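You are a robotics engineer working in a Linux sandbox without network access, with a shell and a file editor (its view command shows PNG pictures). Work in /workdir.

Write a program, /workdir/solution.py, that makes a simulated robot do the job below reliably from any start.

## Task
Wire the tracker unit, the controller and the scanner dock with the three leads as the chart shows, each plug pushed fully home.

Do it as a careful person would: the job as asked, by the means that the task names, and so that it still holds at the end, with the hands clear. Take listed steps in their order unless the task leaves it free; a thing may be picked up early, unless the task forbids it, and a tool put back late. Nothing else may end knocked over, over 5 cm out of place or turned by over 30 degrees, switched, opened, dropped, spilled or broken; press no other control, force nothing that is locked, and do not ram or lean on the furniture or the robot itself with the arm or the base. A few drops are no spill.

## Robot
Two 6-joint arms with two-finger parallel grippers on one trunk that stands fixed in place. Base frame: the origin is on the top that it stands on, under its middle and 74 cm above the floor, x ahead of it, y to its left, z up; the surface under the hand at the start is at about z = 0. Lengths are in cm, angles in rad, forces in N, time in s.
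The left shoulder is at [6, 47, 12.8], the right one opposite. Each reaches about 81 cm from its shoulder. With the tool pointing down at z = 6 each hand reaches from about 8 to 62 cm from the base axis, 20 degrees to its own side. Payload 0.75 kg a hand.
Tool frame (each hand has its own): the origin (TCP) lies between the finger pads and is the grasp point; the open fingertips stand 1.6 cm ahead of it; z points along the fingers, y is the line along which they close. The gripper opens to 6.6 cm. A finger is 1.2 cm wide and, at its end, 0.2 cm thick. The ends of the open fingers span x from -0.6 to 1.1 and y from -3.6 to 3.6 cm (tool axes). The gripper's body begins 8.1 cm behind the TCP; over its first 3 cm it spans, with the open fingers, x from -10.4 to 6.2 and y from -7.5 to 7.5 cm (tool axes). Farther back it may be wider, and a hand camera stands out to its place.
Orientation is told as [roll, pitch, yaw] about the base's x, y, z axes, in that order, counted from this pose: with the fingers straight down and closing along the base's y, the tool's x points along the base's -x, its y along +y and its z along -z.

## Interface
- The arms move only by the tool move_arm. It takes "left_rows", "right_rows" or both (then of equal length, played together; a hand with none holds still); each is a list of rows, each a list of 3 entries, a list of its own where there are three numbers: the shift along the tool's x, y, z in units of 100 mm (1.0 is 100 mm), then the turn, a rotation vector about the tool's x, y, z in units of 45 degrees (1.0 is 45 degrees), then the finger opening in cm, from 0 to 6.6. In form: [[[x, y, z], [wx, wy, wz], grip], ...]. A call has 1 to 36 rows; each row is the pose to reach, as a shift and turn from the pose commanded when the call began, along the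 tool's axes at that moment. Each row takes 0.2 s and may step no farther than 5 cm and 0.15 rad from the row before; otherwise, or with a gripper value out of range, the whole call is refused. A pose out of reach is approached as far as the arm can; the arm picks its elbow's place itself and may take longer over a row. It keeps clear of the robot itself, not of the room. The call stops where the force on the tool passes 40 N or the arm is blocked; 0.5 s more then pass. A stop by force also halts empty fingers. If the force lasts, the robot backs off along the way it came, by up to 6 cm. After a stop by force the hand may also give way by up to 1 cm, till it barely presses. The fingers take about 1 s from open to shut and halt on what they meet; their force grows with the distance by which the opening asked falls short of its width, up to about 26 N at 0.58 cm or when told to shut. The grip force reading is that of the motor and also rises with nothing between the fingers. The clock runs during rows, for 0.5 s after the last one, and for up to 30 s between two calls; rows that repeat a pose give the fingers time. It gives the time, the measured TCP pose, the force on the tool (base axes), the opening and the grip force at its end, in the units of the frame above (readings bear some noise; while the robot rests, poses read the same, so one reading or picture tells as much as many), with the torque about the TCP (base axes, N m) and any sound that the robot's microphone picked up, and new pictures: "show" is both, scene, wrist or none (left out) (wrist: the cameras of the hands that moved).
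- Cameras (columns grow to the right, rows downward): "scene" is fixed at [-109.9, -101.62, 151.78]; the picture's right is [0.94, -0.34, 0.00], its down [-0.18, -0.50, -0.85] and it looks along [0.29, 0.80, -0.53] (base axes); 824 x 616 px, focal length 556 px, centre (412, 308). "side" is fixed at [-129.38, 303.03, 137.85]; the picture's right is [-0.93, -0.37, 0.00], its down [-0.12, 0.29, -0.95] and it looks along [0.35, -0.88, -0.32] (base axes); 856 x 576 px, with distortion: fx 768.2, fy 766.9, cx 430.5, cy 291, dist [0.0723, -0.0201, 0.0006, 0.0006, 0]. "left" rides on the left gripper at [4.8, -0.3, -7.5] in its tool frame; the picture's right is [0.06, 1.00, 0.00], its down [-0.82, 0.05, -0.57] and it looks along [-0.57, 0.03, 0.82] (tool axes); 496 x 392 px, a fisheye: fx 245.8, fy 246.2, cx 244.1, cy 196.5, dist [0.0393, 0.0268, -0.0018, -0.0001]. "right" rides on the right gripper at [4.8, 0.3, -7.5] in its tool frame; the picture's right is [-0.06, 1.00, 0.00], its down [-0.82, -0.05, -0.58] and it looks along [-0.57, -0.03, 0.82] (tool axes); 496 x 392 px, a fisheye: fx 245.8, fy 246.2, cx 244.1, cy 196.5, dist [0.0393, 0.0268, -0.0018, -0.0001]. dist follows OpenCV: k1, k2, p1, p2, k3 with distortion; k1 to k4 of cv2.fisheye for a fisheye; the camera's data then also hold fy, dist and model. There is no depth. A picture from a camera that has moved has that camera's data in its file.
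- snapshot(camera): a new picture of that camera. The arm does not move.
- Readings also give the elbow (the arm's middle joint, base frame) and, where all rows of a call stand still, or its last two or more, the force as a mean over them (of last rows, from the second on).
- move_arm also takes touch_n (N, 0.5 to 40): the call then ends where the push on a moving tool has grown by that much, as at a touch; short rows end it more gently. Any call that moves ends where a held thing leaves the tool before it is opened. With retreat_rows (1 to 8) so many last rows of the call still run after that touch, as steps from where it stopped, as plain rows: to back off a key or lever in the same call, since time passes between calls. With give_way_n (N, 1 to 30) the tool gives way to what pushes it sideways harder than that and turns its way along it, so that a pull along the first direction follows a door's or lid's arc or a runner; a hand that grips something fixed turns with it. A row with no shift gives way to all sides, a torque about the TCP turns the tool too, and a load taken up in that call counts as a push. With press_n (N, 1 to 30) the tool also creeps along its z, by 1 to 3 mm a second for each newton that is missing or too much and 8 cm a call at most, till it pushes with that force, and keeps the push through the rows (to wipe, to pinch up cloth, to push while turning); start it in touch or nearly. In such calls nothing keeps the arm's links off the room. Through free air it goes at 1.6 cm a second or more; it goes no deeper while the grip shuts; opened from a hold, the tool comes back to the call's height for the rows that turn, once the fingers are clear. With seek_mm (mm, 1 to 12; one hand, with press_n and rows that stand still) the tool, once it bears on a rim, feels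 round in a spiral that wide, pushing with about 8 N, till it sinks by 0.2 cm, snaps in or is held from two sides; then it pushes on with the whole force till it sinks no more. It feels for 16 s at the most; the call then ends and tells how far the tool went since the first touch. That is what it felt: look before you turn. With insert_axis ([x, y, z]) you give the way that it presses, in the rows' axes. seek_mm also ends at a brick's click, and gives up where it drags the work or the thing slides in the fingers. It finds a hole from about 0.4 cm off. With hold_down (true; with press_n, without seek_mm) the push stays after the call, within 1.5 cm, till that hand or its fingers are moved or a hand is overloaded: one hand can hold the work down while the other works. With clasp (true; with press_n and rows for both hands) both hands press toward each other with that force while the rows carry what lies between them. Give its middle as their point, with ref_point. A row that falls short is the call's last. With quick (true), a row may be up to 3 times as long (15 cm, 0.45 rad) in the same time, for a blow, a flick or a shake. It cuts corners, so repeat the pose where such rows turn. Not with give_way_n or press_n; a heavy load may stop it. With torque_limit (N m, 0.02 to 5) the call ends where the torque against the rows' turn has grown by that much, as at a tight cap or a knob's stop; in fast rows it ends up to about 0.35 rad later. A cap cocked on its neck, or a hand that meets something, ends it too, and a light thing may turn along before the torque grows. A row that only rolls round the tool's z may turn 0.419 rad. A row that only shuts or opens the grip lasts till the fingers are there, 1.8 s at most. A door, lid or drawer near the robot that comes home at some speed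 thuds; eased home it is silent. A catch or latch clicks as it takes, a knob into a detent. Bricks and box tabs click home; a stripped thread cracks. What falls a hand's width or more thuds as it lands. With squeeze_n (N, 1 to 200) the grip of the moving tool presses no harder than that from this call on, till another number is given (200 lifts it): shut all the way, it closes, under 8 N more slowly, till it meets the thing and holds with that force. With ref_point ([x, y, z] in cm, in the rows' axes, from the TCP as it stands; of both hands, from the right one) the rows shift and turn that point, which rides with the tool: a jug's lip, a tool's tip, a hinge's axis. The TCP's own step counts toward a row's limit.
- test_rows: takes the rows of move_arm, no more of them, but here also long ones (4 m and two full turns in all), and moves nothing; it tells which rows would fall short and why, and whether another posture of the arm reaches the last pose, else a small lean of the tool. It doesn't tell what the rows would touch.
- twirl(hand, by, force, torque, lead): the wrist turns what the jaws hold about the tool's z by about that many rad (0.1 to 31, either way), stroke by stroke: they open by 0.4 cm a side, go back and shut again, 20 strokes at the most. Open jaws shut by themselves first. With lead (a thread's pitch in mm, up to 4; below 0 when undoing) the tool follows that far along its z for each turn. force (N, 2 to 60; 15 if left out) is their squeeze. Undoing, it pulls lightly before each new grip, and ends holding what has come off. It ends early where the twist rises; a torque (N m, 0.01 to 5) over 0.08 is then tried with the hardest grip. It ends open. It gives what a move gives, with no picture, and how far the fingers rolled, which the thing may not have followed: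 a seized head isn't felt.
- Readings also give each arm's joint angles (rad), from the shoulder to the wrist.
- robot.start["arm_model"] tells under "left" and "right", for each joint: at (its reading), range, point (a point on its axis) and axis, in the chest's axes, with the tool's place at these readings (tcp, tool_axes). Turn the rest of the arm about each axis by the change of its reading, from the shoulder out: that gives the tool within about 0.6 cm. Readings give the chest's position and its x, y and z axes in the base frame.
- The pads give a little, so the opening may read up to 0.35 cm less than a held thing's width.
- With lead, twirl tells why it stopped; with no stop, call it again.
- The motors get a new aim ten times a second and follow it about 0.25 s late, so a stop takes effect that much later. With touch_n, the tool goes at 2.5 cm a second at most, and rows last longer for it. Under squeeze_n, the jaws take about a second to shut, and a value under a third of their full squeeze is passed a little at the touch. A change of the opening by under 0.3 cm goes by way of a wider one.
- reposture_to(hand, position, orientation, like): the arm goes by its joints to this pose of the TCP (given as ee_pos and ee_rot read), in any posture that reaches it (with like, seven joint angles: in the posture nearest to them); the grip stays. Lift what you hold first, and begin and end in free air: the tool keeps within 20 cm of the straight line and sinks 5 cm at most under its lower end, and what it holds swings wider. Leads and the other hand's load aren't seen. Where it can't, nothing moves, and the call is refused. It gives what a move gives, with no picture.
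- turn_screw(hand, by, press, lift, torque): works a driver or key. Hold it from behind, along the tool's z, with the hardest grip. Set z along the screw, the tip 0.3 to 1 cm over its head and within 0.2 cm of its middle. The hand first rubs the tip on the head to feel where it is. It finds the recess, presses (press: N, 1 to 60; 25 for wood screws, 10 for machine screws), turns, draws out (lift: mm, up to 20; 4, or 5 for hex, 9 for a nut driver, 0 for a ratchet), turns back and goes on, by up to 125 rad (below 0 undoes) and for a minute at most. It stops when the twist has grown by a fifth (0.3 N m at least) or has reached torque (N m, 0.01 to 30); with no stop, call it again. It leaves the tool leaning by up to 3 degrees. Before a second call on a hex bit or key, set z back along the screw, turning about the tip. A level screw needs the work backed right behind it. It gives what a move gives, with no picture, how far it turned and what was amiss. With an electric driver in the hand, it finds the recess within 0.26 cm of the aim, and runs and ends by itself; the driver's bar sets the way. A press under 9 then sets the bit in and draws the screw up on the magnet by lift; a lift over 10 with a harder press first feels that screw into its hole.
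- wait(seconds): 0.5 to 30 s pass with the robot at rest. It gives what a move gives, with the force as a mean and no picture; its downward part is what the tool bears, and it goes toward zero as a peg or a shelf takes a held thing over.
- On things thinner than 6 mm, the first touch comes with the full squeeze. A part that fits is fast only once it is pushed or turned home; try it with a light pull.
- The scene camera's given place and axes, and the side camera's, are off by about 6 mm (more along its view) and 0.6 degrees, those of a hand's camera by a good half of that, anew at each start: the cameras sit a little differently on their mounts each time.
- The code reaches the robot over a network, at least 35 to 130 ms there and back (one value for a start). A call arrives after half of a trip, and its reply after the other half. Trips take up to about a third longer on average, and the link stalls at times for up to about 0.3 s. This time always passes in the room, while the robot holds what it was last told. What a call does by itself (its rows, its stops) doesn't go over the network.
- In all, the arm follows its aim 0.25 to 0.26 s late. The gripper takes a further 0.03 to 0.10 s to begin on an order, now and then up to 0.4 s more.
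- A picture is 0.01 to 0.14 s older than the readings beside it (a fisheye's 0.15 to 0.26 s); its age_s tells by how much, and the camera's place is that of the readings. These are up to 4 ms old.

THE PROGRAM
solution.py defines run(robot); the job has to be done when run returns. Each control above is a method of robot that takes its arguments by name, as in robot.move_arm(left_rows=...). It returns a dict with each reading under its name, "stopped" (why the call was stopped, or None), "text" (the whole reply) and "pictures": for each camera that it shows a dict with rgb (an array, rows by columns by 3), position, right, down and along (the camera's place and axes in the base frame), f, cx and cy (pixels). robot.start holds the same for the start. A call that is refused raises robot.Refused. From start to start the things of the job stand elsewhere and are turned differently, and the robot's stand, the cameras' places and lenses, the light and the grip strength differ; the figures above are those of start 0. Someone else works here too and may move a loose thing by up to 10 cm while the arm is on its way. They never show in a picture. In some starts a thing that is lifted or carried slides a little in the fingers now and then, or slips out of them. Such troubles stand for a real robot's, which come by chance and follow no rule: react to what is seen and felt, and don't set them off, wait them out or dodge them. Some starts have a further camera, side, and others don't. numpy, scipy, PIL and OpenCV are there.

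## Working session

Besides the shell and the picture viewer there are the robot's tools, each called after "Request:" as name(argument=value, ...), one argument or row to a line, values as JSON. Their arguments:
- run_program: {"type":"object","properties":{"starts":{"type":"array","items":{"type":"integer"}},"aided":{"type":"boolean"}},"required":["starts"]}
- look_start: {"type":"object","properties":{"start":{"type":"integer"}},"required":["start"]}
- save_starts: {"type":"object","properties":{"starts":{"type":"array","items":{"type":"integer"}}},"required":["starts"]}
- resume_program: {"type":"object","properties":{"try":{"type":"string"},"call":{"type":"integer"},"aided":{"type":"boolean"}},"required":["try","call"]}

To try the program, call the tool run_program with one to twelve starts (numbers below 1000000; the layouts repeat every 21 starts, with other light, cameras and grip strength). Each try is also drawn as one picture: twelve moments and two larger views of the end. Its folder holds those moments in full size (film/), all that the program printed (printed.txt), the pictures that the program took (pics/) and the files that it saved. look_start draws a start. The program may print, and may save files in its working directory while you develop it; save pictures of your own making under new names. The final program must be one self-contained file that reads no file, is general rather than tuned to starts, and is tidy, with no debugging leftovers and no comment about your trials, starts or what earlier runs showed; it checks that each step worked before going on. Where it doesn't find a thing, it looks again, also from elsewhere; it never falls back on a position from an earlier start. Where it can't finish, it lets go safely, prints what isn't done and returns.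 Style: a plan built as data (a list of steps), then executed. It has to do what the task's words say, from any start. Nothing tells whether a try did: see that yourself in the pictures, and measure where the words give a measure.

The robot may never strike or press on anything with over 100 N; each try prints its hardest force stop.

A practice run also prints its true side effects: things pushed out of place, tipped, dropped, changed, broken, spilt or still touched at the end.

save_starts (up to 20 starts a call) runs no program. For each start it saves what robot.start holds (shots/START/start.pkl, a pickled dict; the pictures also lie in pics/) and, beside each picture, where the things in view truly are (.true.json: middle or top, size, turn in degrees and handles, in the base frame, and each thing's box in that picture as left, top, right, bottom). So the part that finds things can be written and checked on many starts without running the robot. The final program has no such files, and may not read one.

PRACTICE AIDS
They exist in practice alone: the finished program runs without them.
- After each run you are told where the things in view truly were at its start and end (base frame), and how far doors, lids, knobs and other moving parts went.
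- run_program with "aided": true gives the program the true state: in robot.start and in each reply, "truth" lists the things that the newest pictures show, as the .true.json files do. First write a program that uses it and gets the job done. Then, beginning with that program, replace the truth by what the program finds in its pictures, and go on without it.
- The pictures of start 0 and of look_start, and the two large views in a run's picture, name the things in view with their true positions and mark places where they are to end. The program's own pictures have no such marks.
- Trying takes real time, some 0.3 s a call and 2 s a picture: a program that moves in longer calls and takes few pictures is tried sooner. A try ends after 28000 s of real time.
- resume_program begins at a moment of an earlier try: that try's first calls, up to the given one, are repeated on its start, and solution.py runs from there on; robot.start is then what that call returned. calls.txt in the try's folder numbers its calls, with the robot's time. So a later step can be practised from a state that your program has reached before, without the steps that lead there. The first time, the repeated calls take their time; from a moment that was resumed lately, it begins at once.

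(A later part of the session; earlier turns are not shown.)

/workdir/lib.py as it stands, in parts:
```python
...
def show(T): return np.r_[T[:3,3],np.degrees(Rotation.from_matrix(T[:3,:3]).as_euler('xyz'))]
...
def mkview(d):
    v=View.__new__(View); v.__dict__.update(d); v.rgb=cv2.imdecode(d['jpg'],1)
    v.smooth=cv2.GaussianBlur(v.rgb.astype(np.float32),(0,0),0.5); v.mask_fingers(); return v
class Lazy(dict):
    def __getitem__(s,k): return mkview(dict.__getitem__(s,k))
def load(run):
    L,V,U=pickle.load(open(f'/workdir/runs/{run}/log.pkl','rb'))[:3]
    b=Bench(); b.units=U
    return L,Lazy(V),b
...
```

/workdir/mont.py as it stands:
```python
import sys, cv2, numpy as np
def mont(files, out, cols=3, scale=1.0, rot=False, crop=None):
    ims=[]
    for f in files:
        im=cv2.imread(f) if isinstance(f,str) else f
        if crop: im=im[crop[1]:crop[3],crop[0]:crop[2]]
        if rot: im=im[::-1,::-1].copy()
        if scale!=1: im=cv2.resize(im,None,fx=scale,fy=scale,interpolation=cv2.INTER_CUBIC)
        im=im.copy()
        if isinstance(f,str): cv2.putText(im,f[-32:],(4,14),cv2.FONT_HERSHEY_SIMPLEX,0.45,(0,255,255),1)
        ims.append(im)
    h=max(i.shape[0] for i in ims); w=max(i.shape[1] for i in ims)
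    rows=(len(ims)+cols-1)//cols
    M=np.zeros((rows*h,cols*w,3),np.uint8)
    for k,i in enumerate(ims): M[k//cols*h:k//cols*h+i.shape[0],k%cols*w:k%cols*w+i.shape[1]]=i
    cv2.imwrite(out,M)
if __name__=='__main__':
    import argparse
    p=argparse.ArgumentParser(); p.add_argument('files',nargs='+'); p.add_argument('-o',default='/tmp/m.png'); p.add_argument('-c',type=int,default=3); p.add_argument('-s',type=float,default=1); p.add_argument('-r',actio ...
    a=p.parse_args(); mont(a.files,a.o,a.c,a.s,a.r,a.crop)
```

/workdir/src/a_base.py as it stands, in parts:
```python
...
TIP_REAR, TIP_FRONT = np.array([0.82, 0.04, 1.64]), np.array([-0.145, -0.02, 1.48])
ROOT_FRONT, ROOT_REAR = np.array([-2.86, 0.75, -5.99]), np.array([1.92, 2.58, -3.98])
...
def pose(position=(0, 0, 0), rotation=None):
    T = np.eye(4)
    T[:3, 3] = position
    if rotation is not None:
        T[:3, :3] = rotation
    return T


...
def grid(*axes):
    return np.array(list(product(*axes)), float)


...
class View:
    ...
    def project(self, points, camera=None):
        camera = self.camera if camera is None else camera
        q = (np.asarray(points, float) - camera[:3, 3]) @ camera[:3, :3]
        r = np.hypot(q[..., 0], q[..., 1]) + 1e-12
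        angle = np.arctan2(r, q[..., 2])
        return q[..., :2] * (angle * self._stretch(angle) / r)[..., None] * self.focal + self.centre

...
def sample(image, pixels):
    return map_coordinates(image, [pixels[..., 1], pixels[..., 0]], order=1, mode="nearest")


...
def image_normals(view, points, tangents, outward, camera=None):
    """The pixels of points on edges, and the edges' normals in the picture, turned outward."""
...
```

View /tmp/a.png

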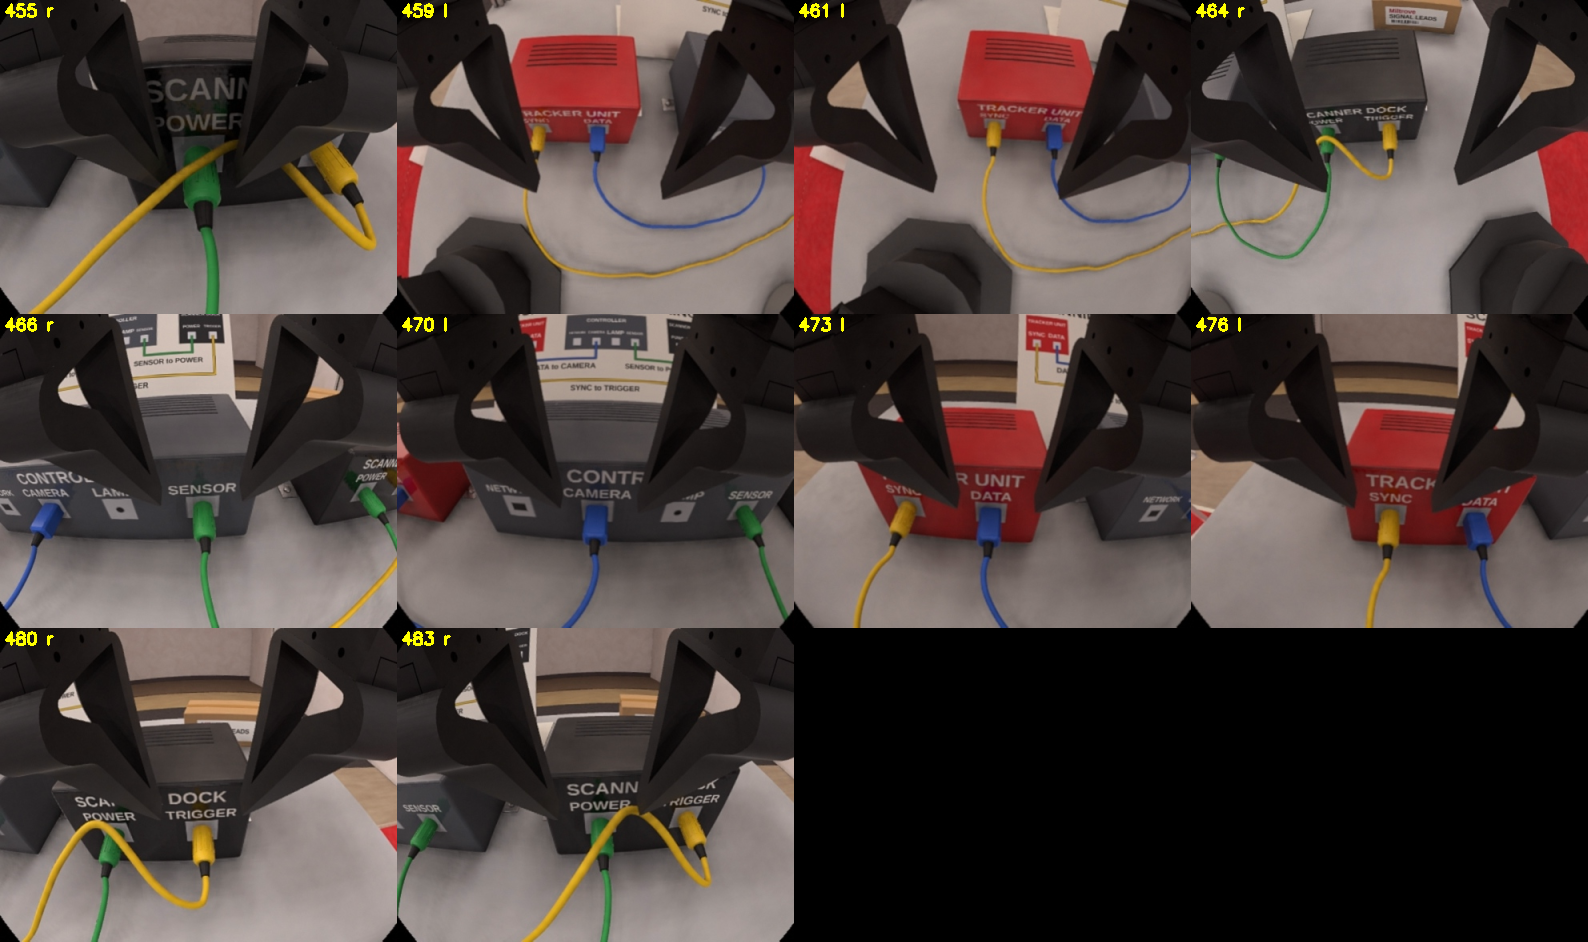

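```bash
cd /workdir && grep -h " units " runs/02[4578]*/trace.txt | sed 's/.*\[array(\[\([^]]*\)\]), array(\[\([^]]*\)\])\]$/\1 | \2/' | tr -d ',' | awk '{printf "%s;  ", $0; if (NR%3==0) print ""}'; cat > /tmp/t.py <<'E'
import sys; sys.path.insert(0,'/workdir')
from lib import *
L,V,b=load('028_start60')
ks=[k for k in sorted(V) if k<=18]; print(ks,[dict.__getitem__(V,k)['hand'] for k in ks])
ims=[]
for k in ks[:4]:
    v=V[k]; im=cv2.resize(np.clip(v.rgb[...,::-1]*1.8,0,255).astype(np.uint8),None,fx=1.6,fy=1.6,interpolation=cv2.INTER_CUBIC)
    nominal=pose((4.8,-0.3,-7.5),v.mount[:3,:3])
    for M,col in ((v.mount,(0,0,255)),(nominal,(0,255,0))):
        P=np.concatenate([np.linspace(a,c,25) for a,c in ((ROOT_REAR,TIP_REAR),(TIP_REAR,TIP_FRONT),(TIP_FRONT,ROOT_FRONT))])+[0,v.gap/2,0]
        for p in v.project(np.r_[P,P*[1,-1,1]],M): cv2.circle(im,tuple(np.round((p+.5)*1.6-.5).astype(int)),1,col,-1)
    ims.append(im[::-1,::-1]); print(show(v.mount),v.gap)
cv2.imwrite('/tmp/a.png',np.vstack([np.hstack(ims[:2]),np.hstack(ims[2:])]))
E
python3 /tmp/t.py
```

```text
 4.13 -0.3  -7.22 |  4.47  0.34 -7.2 ;   4.5  -0.82 -7.21 |  4.72  0.56 -7.95;   4.51 -0.56 -7.87 |  4.82  0.52 -7.74;  
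 4.67 -0.53 -7.2  |  4.56  0.14 -7.43;   4.34 -0.33 -6.59 |  4.77  0.1  -7.36;   4.52 -0.46 -7.46 |  4.55  0.26 -7.49;  
 4.64 -0.26 -7.25 |  4.61  0.15 -7.34;   5.01 -0.33 -7.81 |  4.63 -0.06 -7.64;   4.89 -0.31 -7.33 |  4.44  0.72 -7.48;  
 4.63 -0.23 -6.79 |  4.7   0.04 -7.63;   4.85 -0.16 -7.52 |  4.38  0.26 -6.84;   4.62 -0.26 -6.92 |  5.11  0.11 -7.62;  
 5.13 -0.28 -8.07 |  4.74  0.23 -7.58;   4.69 -0.15 -7.48 |  4.5   0.52 -7.04;   4.91  0.06 -7.48 |  4.4   0.06 -7.59;  
 4.64  0.04 -7.62 |  4.53  0.13 -7.3 ;   4.83  0.02 -7.25 |  4.54  0.45 -7.14;   4.79 -0.27 -7.7  |  4.76  0.37 -6.84;  
 4.73 -0.33 -7.23 |  4.96  0.36 -7.66;   4.68 -0.11 -7.84 |  4.79  0.16 -7.75;   4.66 -0.28 -7.37 |  5.24  0.09 -7.93;  
 4.9  -0.35 -7.56 |  4.87  0.34 -7.7 ;   4.91 -0.42 -8.   |  4.81  0.24 -7.54;   4.77 -0.36 -7.33 |  4.83  0.15 -8.04;  
 4.54 -0.33 -7.03 |  4.49  0.48 -7.21;   5.01 -0.31 -7.88 |  5.02  0.37 -7.21;   4.69 -0.35 -7.35 |  4.49  0.22 -7.05;  
 4.59 -0.37 -7.69 |  4.79  0.41 -7.41;   5.28 -0.45 -7.86 |  4.71  0.42 -7.17;   4.85 -0.2  -7.6  |  3.97  0.59 -7.15;  
 4.88 -0.05 -7.14 |  4.57  0.45 -7.58;   4.53 -0.58 -7.62 |  4.2   0.33 -6.92;   4.84 -0.42 -7.56 |  5.26  0.6  -7.99;  
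 4.73 -0.19 -7.21 |  4.66  0.32 -7.55;   4.63 -0.31 -7.72 |  4.65  0.38 -7.27;   4.86 -0.25 -7.67 |  4.84  0.33 -7.09;  
 4.54 -0.17 -7.1  |  4.73  0.38 -7.95;   4.5  -0.54 -7.27 |  5.23  0.21 -7.5 ;   5.26 -0.38 -7.96 |  4.64  0.   -7.91;  
 4.95 -0.2  -7.52 |  5.15  0.2  -7.77;   4.78 -0.55 -7.43 |  5.09  0.85 -7.56;   4.89 -0.32 -7.32 |  4.73  0.53 -7.61;  
 4.71 -0.02 -6.47 |  4.83  0.36 -7.54;   4.58  0.06 -7.94 |  5.59  0.19 -7.97;   4.86 -0.25 -7.67 |  4.84  0.32 -7.09;  
 4.82 -0.52 -7.42 |  5.17  0.24 -7.64;   4.85 -0.44 -7.81 |  4.6   0.45 -7.52;   4.54 -0.43 -7.27 |  4.82  0.38 -7.2 ;  
[3, 5, 7, 9, 12, 14, 16, 18] ['left', 'left', 'left', 'left', 'right', 'right', 'right', 'right']
[  4.707  -0.018  -6.473 -35.353  -0.1    88.048] 6.6
[  4.707  -0.018  -6.473 -35.353  -0.1    88.048] 6.6
[  4.707  -0.018  -6.473 -35.353  -0.1    88.048] 6.6
[  4.757  -0.303  -7.373 -35.11    0.027  86.608] 6.6
```

View /tmp/a.png

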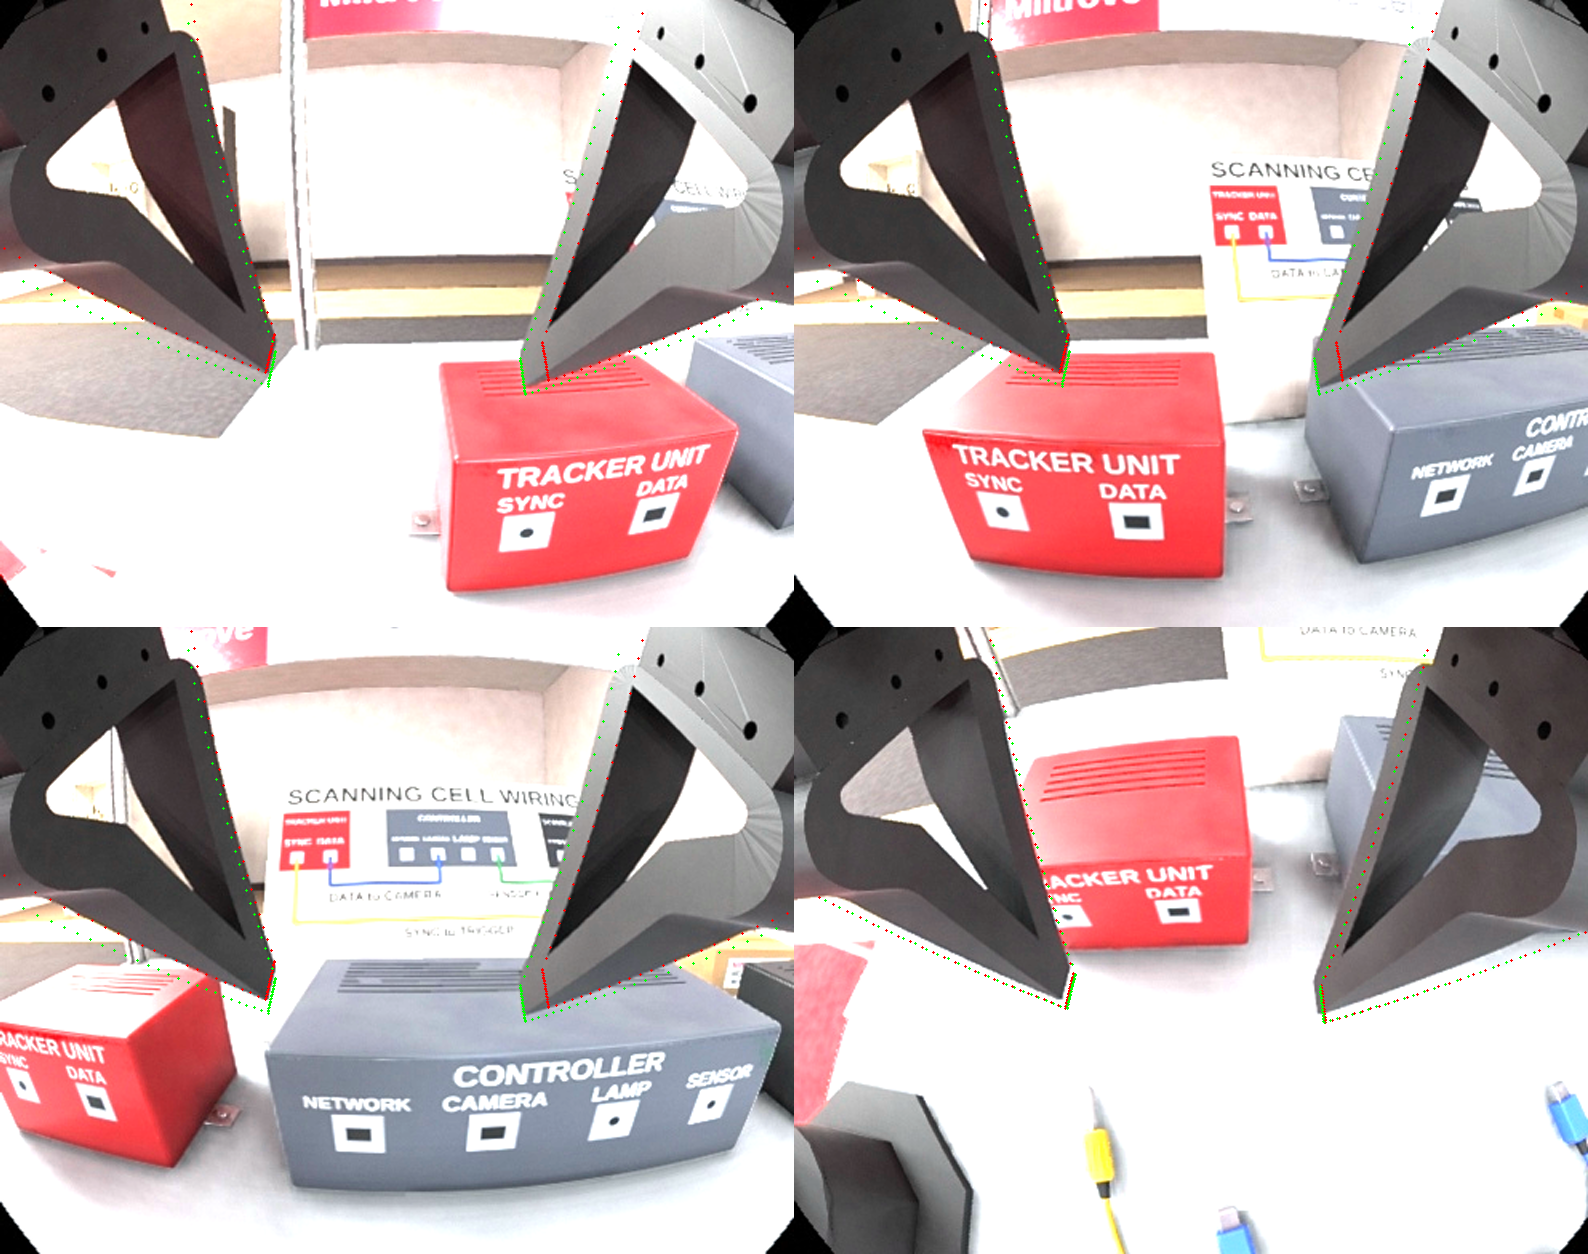

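```bash
cd /workdir && cat > /tmp/cal_data.py <<'E'
import sys,glob; sys.path.insert(0,'/workdir')
from lib import *
D=[]
for f in sorted(glob.glob('runs/0[12][0-9]_*/log.pkl')):
    run=f.split('/')[1]
    if run<'019' or run[:3]=='026' and 0: continue
    try: L,V,b=load(run)
    except Exception as e: print(run,e); continue
    ks=[k for k in sorted(V) if k<=18]
    for h in ('left','right'):
        ds=[dict.__getitem__(V,k) for k in ks if dict.__getitem__(V,k)['hand']==h]
        if len(ds)==4: D.append((run,h,ds))
pickle.dump(D,open('/tmp/cal.pkl','wb')); print(len(D))
E
python3 /tmp/cal_data.py; cat > /tmp/cal.py <<'E'
import sys; sys.path.insert(0,'/workdir')
from lib import *
from multiprocessing import Pool
D=pickle.load(open('/tmp/cal.pkl','rb'))
def coarse(views,cap,floor,off):
    parts = ((ROOT_REAR, TIP_REAR, np.linspace(0.3, 0.96, 14), (0, 1, 0)),
             (TIP_REAR, TIP_FRONT, (0.25, 0.5, 0.75), (0, -1, 0)),
             (TIP_FRONT, ROOT_FRONT, np.linspace(0.03, 0.75, 14), (0, -1, 0)))
    edge = np.array([(a + (b - a) * t, b - a, out) for a, b, ts, out in parts for t in ts])
    edge[:, 0, 1] += views[0].gap / 2
    points, tangents, outward = np.r_[edge, edge * [1, -1, 1]].transpose(1, 0, 2)
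    view=views[0]
    _, normals = image_normals(view, points, tangents, outward, view.mount)
    shifts = grid(*(np.arange(-span, span + 0.01, 0.1) for span in (1.1, 0.9, 1.4)))
    pixels = view.project(points - shifts[:, None], view.mount)
    score=0
    for v in views:
        g=np.log(v.smooth.max(2)+10)
        score=score+np.clip(sample(g,pixels+off*normals)-sample(g,pixels-off*normals),floor,cap).mean(1)/cap/len(views)
    k=np.argmax(score); far=np.linalg.norm((shifts-shifts[k])*(1,1.5,0.7),axis=1)>0.6
    return shifts[k],score[k],score[far].max()
def one(e):
    run,h,ds=e; vs=[mkview(d) for d in ds]; old=vs[0].mount.copy()
    for v in vs: v.mount=vs[3].mount
    out=[]
    for cap,floor,off in ((0.3,-0.15,2.5),(0.2,-0.2,2.5),(0.2,-0.1,2),(0.4,-0.4,2.5)):
        s,a,b=coarse(vs,cap,floor,off); out.append(np.r_[vs[3].mount[:3,3]+s-old[:3,3],a,b])
    return run,h,np.array(out)
with Pool(4) as p: R=p.map(one,D)
A=np.array([r[2] for r in R])
for j in range(A.shape[1]):
    a=A[:,j]; print(j,'median off',np.median(a[:,:3],0),'score min/med',a[:,3].min().round(2),np.median(a[:,3]).round(2),'lead over rival min',np.sort(a[:,3]-a[:,4])[:5].round(2))
    for r in R:
        if np.abs(r[2][j,:3]).max()>0.3: print('   ',r[0],r[1],r[2][j])
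E
nproc; time python3 /tmp/cal.py
```

```text
154
2
0 median off [ 0.027  0.008 -0.045] score min/med 0.73 0.92 lead over rival min [0.   0.01 0.02 0.02 0.02]
    024_start29 left [ 0.019  0.093 -0.341  0.98   0.854]
    025_start37 left [ 0.066  0.104 -0.344  0.979  0.836]
    025_start39 right [-0.218  0.248  0.714  0.775  0.763]
    028_start60 left [ 0.25  -0.485 -0.801  0.951  0.875]
    028_start60 right [-0.273  0.179  0.894  0.823  0.772]
1 median off [ 0.033  0.009 -0.031] score min/med 0.71 0.94 lead over rival min [0.   0.02 0.02 0.02 0.03]
    019_start1 left [ 0.041 -0.033 -0.3    0.98   0.911]
    019_start6 left [-0.061  0.013  0.316  0.993  0.845]
    020_start13 left [ 0.088  0.06  -0.395  0.943  0.826]
    024_start29 left [ 0.019  0.093 -0.341  0.987  0.899]
    025_start39 left [ 0.041  0.147 -0.439  0.968  0.919]
    025_start39 right [-0.218  0.248  0.714  0.805  0.78 ]
    028_start60 left [ 0.25  -0.485 -0.801  0.961  0.888]
    028_start60 right [-0.273  0.179  0.894  0.838  0.787]
    028_start61 right [-0.373  0.207  0.939  0.933  0.931]
2 median off [ 0.019  0.008 -0.055] score min/med 0.73 0.94 lead over rival min [0.01 0.03 0.03 0.03 0.03]
    024_start29 left [ 0.019  0.093 -0.341  0.984  0.807]
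    028_start60 left [ 0.25  -0.485 -0.801  0.967  0.862]
    028_start60 right [-0.273  0.179  0.894  0.83   0.786]
3 median off [ 0.031  0.01  -0.048] score min/med 0.69 0.89 lead over rival min [0.   0.   0.01 0.02 0.02]
    028_start60 left [ 0.25  -0.485 -0.901  0.927  0.858]
    028_start60 right [-0.273  0.179  0.894  0.775  0.747]
real	1m29.147s
user	2m47.109s
sys	0m9.133s
```

```bash
cd /workdir; ls; wc -l src/*.py; ls /tmp/*.py /tmp/*.pkl 2>/dev/null; ls runs | tail -30
```

```text
__pycache__
ba.py
ba2.py
lib.py
mk.sh
mont.py
old
pics
plugs.py
runs
shape.py
shape2.py
sheet.py
shots
solution.py
src
start0
t1.py
t10.py
t11.py
t12.py
t13.py
t2.py
t3.py
t4.py
t5.py
t6.py
t7.py
t8.py
t9.py
tr.sh
vis.py
   518 src/a_base.py
    59 src/b_chart.py
   177 src/b_plug.py
   250 src/c_hand.py
   698 src/d_job.py
    77 src/dbg.py
    49 src/exp1.py
     9 src/exp10.py
     3 src/exp11.py
    26 src/exp12.py
    24 src/exp2.py
    33 src/exp3.py
    58 src/exp4.py
    67 src/exp5.py
    30 src/exp6.py
    25 src/exp7.py
    17 src/exp8.py
    24 src/exp9.py
  2144 total
/tmp/cal.pkl
/tmp/cal.py
/tmp/cal_data.py
/tmp/crop.py
/tmp/e1.py
/tmp/ed.py
/tmp/ov.py
/tmp/po.py
/tmp/rm.py
/tmp/rm2.py
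/tmp/snap.py
/tmp/solution_020.py
/tmp/t.py
/tmp/tc.py
/tmp/tidy.py
/tmp/x.py
025_start48
025_start62
026_start1
026_start2
026_start3
026_start4
027_start42
027_start43
027_start44
027_start45
027_start46
027_start49
027_start50
027_start51
027_start52
027_start57
027_start68
027_start69
028_start53
028_start54
028_start55
028_start56
028_start58
028_start59
028_start60
028_start61
028_start69
028_start83
028_start89
028_start90
```

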